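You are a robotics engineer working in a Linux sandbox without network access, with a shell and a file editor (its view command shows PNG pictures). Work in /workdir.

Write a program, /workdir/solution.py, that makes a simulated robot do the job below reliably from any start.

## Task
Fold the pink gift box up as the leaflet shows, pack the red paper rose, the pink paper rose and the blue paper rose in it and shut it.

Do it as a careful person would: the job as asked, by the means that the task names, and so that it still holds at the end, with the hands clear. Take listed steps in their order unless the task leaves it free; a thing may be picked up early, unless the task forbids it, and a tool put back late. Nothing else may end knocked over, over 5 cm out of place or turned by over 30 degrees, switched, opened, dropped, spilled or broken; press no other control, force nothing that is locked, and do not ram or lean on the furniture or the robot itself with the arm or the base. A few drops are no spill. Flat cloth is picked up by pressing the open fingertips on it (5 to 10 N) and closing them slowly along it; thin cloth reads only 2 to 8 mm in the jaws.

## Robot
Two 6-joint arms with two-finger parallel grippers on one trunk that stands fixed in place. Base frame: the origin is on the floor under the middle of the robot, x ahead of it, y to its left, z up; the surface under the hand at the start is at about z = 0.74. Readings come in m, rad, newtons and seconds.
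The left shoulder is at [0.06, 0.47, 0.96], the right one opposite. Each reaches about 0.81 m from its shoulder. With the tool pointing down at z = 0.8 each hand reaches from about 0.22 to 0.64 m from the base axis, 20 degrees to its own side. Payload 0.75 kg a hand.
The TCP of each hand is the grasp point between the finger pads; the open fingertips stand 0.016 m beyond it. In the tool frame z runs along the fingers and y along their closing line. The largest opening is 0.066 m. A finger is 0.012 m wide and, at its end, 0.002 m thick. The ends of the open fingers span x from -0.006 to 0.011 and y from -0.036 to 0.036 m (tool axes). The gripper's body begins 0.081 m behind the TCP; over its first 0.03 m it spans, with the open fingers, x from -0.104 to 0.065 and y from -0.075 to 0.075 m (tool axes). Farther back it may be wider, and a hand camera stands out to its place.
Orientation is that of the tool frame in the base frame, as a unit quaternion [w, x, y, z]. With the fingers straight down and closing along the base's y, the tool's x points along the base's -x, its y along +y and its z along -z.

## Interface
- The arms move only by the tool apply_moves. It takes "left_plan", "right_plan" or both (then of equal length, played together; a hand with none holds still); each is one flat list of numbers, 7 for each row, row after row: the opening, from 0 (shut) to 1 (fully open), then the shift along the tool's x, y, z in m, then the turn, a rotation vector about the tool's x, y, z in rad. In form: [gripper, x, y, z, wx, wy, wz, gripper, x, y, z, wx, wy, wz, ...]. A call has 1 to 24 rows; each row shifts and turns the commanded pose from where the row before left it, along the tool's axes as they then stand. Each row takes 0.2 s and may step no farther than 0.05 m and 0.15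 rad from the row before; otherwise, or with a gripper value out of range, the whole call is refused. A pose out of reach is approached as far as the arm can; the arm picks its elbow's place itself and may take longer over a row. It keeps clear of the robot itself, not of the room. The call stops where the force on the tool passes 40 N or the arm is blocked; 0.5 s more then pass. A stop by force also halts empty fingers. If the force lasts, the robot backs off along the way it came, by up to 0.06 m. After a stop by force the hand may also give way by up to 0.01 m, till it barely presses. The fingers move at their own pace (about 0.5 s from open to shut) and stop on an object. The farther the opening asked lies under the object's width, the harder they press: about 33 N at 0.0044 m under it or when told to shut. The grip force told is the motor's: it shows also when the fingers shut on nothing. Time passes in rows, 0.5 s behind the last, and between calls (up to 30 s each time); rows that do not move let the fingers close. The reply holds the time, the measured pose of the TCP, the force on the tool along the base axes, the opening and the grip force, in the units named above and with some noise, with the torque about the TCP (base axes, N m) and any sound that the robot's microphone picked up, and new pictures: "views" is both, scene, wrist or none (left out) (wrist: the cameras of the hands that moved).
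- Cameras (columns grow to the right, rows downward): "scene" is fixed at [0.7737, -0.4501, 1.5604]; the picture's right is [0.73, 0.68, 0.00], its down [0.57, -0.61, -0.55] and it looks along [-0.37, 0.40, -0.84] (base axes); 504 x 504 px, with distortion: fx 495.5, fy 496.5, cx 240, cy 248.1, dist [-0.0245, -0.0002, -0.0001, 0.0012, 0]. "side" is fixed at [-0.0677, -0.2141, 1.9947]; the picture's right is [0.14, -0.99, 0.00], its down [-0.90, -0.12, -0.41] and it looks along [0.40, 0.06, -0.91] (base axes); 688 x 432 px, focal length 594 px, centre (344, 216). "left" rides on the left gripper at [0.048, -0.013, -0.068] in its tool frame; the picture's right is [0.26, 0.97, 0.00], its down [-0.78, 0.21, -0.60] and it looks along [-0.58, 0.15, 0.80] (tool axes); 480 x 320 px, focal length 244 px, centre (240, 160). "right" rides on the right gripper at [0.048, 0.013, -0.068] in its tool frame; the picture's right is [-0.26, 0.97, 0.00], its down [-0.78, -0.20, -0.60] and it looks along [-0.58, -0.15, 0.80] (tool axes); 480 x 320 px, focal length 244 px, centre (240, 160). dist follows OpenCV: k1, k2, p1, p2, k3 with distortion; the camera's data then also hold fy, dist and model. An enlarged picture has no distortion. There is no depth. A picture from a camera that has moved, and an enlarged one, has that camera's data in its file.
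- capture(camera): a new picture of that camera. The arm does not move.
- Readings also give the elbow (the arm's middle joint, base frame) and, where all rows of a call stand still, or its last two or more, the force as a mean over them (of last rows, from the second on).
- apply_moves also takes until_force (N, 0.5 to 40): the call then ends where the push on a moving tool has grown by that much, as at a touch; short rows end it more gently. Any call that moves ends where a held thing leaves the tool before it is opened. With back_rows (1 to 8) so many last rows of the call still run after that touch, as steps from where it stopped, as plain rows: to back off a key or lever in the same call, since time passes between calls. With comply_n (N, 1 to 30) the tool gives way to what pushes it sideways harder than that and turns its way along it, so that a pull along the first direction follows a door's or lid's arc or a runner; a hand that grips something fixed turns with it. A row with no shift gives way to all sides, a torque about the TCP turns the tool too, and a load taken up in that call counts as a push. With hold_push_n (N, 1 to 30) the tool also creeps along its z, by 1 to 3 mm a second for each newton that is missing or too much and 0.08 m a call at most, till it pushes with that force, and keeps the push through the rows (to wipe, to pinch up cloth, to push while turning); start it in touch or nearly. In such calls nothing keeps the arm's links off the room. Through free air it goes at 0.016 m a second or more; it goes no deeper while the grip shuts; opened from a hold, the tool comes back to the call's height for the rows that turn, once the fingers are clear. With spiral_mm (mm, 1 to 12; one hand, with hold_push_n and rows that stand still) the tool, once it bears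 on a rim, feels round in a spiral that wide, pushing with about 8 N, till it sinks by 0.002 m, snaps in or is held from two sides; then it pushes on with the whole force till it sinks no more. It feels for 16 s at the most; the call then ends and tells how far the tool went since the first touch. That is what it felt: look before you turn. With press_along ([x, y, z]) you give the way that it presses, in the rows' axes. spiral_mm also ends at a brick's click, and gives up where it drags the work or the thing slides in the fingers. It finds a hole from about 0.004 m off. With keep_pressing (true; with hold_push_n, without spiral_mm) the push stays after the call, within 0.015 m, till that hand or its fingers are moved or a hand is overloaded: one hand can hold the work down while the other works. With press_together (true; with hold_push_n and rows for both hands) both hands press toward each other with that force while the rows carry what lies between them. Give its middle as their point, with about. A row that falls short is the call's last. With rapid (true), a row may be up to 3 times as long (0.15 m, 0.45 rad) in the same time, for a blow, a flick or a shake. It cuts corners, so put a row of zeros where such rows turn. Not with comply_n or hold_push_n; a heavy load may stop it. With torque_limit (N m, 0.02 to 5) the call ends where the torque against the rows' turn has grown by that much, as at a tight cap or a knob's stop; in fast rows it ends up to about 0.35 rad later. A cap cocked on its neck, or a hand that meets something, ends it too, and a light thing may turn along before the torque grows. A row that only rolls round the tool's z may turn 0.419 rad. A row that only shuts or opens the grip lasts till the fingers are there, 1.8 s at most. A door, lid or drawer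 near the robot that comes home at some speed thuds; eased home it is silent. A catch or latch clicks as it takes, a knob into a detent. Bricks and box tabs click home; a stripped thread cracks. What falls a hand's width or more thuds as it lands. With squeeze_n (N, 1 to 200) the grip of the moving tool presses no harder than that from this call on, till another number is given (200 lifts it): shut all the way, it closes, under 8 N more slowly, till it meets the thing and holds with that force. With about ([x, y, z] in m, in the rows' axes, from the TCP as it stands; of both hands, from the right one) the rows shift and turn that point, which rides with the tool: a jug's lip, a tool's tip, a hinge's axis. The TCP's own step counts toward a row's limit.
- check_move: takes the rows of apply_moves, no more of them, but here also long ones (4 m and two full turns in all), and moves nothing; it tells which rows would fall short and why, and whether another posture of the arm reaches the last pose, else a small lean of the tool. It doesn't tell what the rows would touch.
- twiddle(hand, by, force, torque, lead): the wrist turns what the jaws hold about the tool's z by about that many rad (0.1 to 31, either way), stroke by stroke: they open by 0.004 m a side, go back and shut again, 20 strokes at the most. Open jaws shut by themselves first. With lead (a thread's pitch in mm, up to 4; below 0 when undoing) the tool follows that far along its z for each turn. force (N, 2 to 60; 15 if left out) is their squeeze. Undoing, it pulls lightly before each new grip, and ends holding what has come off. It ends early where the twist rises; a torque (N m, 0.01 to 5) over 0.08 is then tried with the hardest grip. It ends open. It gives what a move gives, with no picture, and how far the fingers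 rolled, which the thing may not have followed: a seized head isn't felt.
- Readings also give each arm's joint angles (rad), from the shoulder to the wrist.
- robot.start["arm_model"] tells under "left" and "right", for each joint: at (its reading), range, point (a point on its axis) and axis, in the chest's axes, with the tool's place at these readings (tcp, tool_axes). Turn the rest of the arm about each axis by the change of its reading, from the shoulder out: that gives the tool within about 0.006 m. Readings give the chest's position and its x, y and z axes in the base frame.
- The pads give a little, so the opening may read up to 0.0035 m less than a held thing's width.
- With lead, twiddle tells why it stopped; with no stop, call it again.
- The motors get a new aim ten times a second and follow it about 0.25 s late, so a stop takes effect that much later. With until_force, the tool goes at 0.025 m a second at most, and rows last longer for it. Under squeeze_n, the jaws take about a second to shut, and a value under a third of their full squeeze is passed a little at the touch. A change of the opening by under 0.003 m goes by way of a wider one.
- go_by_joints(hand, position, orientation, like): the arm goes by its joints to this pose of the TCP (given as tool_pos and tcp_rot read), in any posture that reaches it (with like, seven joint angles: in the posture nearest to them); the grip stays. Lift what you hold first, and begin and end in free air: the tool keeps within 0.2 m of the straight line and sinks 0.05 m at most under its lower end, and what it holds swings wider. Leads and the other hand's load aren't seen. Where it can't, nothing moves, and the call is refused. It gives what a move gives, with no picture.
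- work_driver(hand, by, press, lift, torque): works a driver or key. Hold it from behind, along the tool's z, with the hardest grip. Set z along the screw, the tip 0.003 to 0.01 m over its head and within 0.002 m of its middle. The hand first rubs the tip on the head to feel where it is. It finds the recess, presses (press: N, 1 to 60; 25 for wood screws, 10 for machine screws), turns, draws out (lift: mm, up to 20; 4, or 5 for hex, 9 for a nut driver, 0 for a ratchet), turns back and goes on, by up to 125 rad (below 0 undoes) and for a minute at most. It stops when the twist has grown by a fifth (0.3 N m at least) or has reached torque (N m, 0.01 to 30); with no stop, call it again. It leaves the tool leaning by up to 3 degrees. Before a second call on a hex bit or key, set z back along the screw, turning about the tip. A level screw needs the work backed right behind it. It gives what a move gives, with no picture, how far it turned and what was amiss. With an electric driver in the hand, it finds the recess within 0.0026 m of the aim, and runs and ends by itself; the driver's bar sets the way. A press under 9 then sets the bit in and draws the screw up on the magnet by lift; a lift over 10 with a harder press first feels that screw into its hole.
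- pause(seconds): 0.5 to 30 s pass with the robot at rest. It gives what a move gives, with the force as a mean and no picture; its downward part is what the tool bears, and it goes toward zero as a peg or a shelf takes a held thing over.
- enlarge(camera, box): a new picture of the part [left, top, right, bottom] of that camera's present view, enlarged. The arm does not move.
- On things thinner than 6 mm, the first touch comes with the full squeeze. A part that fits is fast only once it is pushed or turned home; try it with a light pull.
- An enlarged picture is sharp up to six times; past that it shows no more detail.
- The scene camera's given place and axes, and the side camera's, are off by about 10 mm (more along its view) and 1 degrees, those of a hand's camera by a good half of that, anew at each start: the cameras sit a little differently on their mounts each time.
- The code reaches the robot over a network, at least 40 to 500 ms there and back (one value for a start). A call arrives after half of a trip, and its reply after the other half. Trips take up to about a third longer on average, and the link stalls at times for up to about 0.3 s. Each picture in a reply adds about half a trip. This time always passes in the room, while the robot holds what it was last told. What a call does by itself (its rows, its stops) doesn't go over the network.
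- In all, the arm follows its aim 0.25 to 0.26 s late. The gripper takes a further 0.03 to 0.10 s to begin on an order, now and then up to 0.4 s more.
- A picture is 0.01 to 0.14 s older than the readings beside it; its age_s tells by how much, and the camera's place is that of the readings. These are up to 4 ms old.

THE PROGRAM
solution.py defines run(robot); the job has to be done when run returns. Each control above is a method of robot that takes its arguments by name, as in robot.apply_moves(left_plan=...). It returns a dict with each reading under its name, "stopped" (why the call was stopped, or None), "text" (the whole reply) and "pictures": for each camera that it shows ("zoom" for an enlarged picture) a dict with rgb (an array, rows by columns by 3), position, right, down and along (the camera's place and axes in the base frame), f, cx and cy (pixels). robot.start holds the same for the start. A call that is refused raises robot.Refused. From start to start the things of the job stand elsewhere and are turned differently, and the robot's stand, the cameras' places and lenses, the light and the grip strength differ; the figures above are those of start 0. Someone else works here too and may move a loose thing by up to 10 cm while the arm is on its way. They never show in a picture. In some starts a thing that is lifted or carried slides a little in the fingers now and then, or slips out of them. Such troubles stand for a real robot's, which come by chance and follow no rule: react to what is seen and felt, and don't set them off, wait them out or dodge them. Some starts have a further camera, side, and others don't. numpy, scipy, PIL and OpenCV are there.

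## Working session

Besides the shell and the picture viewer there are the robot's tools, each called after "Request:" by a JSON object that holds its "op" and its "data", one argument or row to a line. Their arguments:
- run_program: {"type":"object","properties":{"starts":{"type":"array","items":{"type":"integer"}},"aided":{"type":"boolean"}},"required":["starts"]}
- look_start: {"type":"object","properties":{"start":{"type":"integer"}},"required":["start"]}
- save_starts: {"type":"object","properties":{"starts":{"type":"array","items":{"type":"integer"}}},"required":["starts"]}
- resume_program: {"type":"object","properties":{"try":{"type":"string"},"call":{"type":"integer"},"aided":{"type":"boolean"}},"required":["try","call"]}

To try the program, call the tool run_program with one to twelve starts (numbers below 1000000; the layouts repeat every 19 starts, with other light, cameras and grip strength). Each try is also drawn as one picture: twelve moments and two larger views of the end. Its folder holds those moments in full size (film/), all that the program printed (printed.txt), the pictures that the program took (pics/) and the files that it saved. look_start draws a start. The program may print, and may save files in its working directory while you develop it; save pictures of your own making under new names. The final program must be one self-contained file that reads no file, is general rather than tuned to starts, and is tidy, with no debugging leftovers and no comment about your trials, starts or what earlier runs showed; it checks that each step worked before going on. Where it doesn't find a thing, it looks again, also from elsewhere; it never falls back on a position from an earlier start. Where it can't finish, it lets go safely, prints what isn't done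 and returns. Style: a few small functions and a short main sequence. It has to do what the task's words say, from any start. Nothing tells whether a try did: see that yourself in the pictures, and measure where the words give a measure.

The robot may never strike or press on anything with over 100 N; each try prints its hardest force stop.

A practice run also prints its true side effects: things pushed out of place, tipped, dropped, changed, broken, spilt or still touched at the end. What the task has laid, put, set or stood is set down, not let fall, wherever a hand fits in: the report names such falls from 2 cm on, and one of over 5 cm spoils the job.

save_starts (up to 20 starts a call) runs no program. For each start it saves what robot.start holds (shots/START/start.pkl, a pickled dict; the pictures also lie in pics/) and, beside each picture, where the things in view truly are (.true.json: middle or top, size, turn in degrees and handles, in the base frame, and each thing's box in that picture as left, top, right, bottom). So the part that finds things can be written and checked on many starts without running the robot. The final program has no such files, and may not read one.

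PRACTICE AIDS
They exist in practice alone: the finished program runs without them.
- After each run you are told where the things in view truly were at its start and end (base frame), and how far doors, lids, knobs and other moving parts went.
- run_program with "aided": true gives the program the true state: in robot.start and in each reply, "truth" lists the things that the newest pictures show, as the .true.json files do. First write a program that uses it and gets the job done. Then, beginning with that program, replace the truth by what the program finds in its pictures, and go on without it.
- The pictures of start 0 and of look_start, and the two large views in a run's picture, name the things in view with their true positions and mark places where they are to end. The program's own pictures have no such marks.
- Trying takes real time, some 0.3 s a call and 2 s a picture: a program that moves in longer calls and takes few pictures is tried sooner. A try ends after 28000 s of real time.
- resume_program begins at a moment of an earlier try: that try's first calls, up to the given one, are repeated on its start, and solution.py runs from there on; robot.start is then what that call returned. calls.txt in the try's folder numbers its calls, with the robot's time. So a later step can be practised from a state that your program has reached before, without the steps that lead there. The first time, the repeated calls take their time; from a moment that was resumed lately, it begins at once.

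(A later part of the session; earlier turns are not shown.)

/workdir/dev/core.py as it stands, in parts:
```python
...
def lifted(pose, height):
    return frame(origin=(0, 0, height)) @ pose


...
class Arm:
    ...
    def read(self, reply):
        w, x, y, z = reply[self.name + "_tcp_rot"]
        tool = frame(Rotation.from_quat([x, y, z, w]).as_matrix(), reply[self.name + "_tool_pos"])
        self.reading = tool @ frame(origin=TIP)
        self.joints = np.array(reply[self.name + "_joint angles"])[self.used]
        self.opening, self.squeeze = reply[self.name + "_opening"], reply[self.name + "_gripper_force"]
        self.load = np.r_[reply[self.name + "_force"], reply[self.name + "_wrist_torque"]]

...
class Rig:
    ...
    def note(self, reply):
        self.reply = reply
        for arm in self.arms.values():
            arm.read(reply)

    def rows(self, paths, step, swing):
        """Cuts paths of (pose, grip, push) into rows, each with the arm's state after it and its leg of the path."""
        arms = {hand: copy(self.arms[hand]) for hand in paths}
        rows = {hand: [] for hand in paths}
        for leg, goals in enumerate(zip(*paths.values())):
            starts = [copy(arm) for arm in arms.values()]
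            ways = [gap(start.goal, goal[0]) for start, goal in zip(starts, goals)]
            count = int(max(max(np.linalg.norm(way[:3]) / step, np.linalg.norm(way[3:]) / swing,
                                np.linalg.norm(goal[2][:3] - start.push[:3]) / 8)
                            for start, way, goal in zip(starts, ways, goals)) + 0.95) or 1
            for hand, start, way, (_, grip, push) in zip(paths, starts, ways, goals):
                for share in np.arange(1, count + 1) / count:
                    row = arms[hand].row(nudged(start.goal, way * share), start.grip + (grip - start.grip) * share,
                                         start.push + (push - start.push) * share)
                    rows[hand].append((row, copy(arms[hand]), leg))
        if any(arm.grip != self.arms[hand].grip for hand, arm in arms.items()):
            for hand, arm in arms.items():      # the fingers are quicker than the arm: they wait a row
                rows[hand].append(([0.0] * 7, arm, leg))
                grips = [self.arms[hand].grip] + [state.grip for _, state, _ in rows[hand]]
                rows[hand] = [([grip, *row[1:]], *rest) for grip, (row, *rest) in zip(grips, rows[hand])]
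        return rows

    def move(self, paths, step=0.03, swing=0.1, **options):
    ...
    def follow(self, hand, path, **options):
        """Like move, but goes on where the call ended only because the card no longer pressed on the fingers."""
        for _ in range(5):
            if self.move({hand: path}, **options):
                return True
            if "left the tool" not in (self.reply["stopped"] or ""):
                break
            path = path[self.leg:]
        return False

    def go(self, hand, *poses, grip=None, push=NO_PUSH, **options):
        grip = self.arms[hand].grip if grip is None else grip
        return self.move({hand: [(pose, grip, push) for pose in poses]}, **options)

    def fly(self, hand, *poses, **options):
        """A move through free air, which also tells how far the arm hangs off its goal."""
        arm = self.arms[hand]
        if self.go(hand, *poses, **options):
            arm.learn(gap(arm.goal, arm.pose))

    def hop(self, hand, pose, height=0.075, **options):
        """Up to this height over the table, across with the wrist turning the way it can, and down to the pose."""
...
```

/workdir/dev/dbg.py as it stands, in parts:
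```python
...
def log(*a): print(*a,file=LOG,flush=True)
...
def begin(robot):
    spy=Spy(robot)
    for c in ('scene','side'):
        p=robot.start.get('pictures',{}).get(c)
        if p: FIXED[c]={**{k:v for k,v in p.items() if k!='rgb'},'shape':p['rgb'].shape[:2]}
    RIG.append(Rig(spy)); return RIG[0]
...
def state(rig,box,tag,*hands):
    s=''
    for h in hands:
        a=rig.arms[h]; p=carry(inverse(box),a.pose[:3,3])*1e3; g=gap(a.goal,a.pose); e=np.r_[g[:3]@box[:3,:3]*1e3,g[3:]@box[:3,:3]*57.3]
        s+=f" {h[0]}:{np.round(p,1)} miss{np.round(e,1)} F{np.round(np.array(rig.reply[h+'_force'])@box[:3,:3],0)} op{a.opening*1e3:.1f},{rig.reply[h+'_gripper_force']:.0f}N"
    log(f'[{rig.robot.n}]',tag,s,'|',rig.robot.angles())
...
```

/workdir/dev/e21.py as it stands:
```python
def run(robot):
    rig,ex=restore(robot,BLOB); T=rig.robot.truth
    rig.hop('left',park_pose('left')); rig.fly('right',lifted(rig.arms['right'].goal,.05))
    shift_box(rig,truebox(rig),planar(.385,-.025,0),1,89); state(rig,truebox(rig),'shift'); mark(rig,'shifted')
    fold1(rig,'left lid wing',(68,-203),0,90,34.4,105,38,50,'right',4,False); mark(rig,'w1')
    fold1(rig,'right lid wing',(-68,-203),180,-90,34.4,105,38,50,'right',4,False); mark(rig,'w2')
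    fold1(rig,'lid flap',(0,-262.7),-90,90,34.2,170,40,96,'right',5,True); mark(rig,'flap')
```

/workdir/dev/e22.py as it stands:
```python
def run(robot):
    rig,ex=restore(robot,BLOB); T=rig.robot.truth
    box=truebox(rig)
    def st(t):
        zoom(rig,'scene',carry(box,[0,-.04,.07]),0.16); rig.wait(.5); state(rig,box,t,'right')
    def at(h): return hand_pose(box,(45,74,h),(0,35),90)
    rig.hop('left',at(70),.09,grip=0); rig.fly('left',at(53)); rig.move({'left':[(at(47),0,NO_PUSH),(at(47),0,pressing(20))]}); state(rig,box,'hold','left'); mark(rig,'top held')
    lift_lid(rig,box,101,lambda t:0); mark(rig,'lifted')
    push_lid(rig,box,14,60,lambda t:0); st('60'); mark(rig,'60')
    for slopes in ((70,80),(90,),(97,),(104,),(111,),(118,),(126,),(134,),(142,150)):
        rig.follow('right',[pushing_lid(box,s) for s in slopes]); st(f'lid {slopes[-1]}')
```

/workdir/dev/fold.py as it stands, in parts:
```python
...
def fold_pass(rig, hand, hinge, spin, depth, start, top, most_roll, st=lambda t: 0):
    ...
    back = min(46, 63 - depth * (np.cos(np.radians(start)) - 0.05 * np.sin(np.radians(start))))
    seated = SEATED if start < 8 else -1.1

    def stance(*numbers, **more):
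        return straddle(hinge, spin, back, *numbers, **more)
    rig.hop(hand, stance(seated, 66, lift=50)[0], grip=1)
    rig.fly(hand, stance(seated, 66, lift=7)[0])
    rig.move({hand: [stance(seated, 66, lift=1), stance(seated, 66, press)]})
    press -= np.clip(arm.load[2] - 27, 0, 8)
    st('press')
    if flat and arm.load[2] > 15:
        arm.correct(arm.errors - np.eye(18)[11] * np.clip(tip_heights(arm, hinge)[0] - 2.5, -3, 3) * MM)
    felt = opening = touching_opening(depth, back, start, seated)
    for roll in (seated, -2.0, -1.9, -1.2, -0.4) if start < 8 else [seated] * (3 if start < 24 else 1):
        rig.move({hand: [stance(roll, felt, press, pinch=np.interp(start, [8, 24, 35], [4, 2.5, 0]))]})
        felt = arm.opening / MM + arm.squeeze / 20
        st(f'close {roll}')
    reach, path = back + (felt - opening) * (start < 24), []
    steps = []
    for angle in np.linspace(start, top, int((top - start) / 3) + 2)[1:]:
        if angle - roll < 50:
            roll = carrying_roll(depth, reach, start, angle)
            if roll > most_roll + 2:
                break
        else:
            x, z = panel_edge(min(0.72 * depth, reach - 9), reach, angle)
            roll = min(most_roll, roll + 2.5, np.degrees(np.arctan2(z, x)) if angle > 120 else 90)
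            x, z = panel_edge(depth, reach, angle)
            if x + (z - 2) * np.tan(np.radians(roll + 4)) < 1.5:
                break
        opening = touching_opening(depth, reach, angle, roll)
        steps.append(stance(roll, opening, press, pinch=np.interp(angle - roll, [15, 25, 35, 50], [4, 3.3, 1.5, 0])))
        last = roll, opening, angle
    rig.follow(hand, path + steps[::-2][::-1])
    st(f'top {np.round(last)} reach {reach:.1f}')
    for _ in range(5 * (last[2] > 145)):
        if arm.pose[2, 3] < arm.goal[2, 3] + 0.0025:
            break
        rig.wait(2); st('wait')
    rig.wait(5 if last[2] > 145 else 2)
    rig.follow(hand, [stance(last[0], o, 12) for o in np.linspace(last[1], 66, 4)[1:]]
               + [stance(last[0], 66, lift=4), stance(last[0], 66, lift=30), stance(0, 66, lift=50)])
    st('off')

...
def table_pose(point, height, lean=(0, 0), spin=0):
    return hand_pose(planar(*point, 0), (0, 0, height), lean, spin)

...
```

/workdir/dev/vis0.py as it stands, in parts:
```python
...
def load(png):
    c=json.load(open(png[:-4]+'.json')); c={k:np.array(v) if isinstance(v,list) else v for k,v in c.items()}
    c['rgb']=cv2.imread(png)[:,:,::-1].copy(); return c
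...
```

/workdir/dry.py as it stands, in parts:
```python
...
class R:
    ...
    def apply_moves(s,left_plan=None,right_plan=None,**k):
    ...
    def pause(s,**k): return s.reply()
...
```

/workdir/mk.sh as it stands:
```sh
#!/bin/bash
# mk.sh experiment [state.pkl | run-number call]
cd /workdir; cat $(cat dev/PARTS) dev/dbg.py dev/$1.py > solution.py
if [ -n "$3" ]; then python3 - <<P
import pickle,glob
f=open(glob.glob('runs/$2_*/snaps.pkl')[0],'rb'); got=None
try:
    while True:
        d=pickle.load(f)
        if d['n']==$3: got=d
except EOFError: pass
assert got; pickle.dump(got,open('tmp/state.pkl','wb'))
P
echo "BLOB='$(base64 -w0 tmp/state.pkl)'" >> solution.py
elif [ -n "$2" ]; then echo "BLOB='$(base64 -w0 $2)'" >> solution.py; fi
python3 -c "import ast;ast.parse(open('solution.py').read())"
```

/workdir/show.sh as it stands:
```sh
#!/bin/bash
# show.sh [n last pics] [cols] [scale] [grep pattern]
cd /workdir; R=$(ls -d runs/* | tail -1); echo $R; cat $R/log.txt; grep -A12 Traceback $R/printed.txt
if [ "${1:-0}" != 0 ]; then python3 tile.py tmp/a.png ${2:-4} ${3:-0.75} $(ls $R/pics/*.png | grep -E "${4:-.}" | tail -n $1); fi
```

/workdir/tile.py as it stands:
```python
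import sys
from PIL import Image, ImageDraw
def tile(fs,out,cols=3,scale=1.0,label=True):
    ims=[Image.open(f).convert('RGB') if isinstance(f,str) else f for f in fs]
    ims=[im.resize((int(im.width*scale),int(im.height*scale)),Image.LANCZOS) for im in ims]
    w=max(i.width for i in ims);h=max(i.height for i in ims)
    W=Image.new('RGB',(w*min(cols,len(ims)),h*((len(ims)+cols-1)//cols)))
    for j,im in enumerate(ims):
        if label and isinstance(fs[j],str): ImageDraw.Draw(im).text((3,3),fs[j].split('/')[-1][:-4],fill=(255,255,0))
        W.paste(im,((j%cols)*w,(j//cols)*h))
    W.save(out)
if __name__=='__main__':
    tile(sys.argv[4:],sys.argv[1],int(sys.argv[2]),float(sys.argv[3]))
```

```bash
cd /workdir && ./show.sh 10 4 0.7 zoom | cut -c1-230
```

```text
runs/056_start1
[482] hold  l:[44.7 73.2 47.5] miss[-0.3 -0.8  0.5 -0.2 -0.1 -0.2] F[-5.  4. 16.] op0.1,24N | Ls=89.2 Rs=91.4 LB=86.6 RB=86.6 fw=89.4 wt=89.3 iw=89.8 Lw=1.2 Rw=0.6 box=[0.377, 0.021, 0.742],178.0,0
MARK top held at call 482
MARK lifted at call 490
[498] 60  r:[ -12.7 -164.8  111.3] miss[  7.3  18.1 -24.7  -0.2  -0.1   0.3] F[-1.  1. -3.] op0.0,26N | Ls=89.2 Rs=91.4 LB=86.6 RB=86.6 fw=90.0 wt=89.2 iw=89.8 Lw=1.2 Rw=0.6 box=[0.377, 0.02, 0.742],178.0,0
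MARK 60 at call 498
[501] lid 80  r:[-12.3 -94.6 127.5] miss[  7.7  21.1 -38.3  -0.6   0.1   0.2] F[-4. -4.  0.] op0.0,26N | Ls=89.2 Rs=91.4 LB=86.6 RB=86.6 fw=90.0 wt=89.2 iw=89.8 Lw=1.2 Rw=0.6 box=[0.377, 0.02, 0.741],178.0,0
[504] lid 90  r:[-12.2 -65.8 126.2] miss[  7.8  20.7 -43.1  -0.9   0.    0.2] F[-4. -5.  0.] op0.0,26N | Ls=89.2 Rs=91.4 LB=86.6 RB=86.5 fw=90.0 wt=89.2 iw=89.8 Rw=0.6 box=[0.377, 0.02, 0.741],178.0,0
[507] lid 97  r:[-10.2 -49.  122.2] miss[  9.8  18.6 -46.5  -0.7   0.4   0.3] F[-4. -5. -0.] op0.0,26N | Ls=89.2 Rs=91.4 LB=86.6 RB=86.5 fw=89.9 wt=89.2 iw=89.8 box=[0.377, 0.02, 0.741],178.0,0
[510] lid 104  r:[ -9.9 -33.9 115.7] miss[ 10.1  18.6 -50.3  -0.7  -0.    0.4] F[-4. -7.  0.] op0.0,26N | Ls=89.2 Rs=91.4 LB=86.6 RB=86.5 fw=89.9 wt=89.2 iw=89.8 box=[0.377, 0.02, 0.741],178.0,0
[513] lid 111  r:[ -9.1 -21.8 107.9] miss[ 10.9  16.2 -53.7  -0.8   0.1   0.1] F[-5. -5.  0.] op0.0,26N | Ls=89.2 Rs=91.4 LB=86.6 RB=86.5 fw=89.9 wt=89.2 iw=89.8 box=[0.377, 0.02, 0.741],178.0,0
[516] lid 118  r:[-8.9 -9.7 99.4] miss[ 11.1  14.4 -56.1  -1.2   0.1   0.3] F[-5. -6. -1.] op0.0,26N | Ls=89.2 Rs=91.4 LB=86.6 RB=86.5 fw=89.9 wt=89.2 iw=89.8 box=[0.378, 0.02, 0.741],178.0,0
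[519] lid 126  r:[-8.1  4.  87.2] miss[ 11.9  13.3 -59.2  -0.8   0.1   0.3] F[-5. -6.  1.] op0.0,26N | Ls=89.2 Rs=91.4 LB=86.6 RB=86.5 fw=89.8 wt=89.2 iw=89.8 box=[0.378, 0.02, 0.741],178.0,0
[522] lid 134  r:[-9.6 14.6 72.9] miss[ 10.4  10.4 -62.4  -1.2   0.    0.2] F[-4. -6.  0.] op0.0,26N | Ls=89.2 Rs=91.4 LB=86.6 RB=86.5 fw=89.8 wt=89.2 iw=89.8 box=[0.378, 0.02, 0.741],178.0,0
[525] lid 150  r:[-10.9  29.5  42.5] miss[  9.1   3.7 -65.7  -1.    0.1   0.3] F[-4. -7.  2.] op0.0,26N | Ls=89.2 Rs=91.4 LB=86.6 RB=86.5 fw=89.7 wt=89.2 iw=89.8 box=[0.378, 0.02, 0.741],178.0,0
```

View /workdir/tmp/a.png

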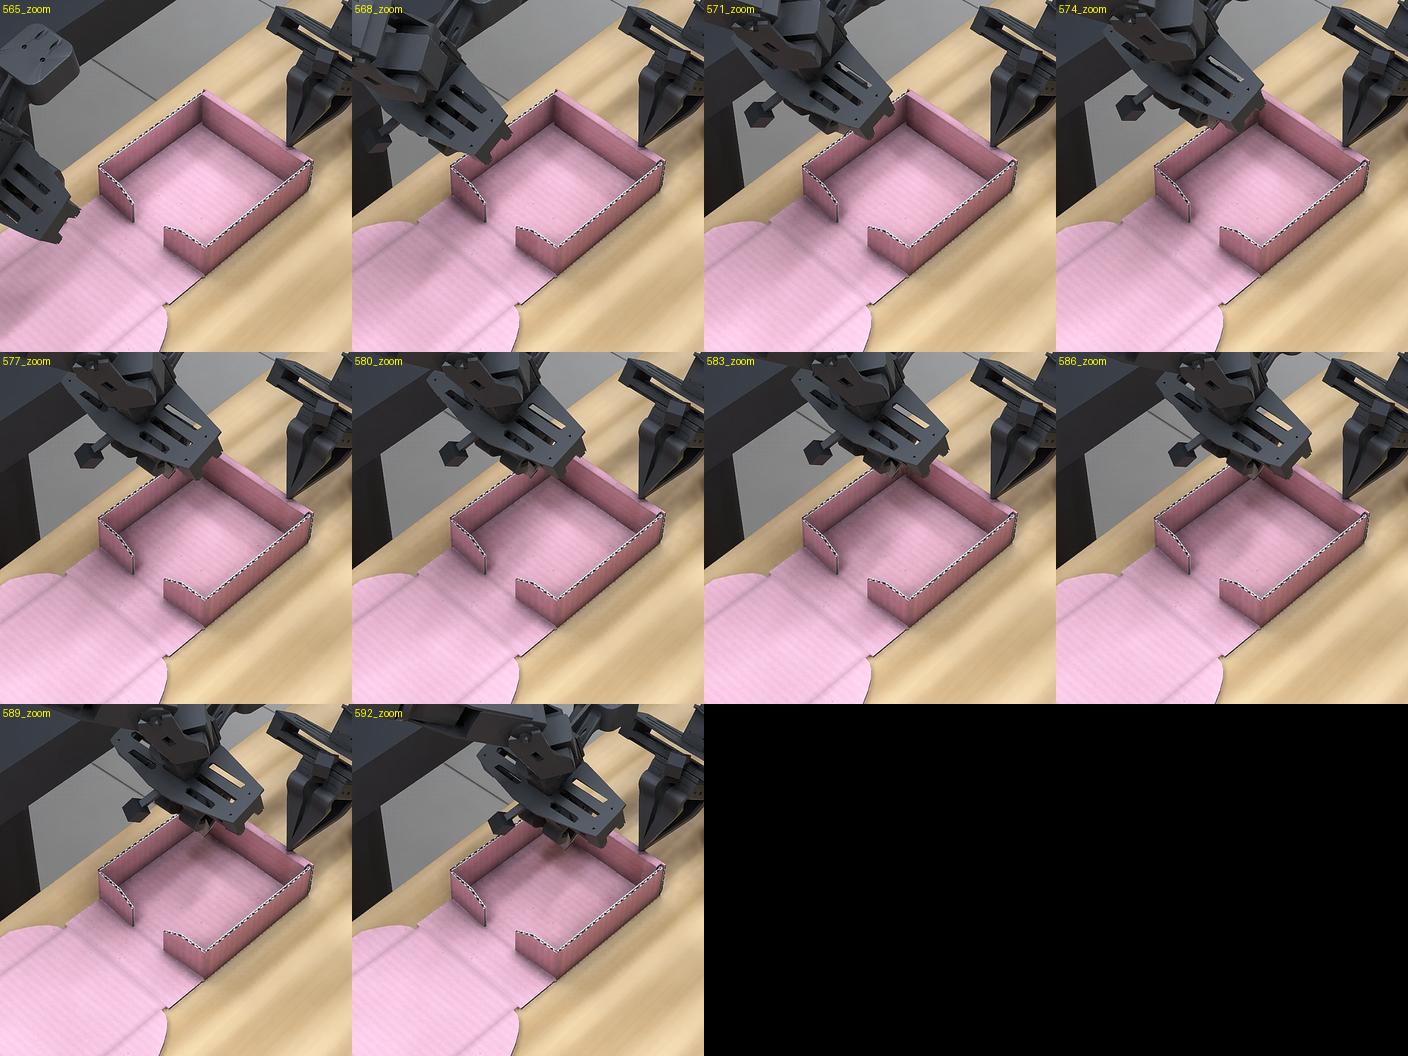

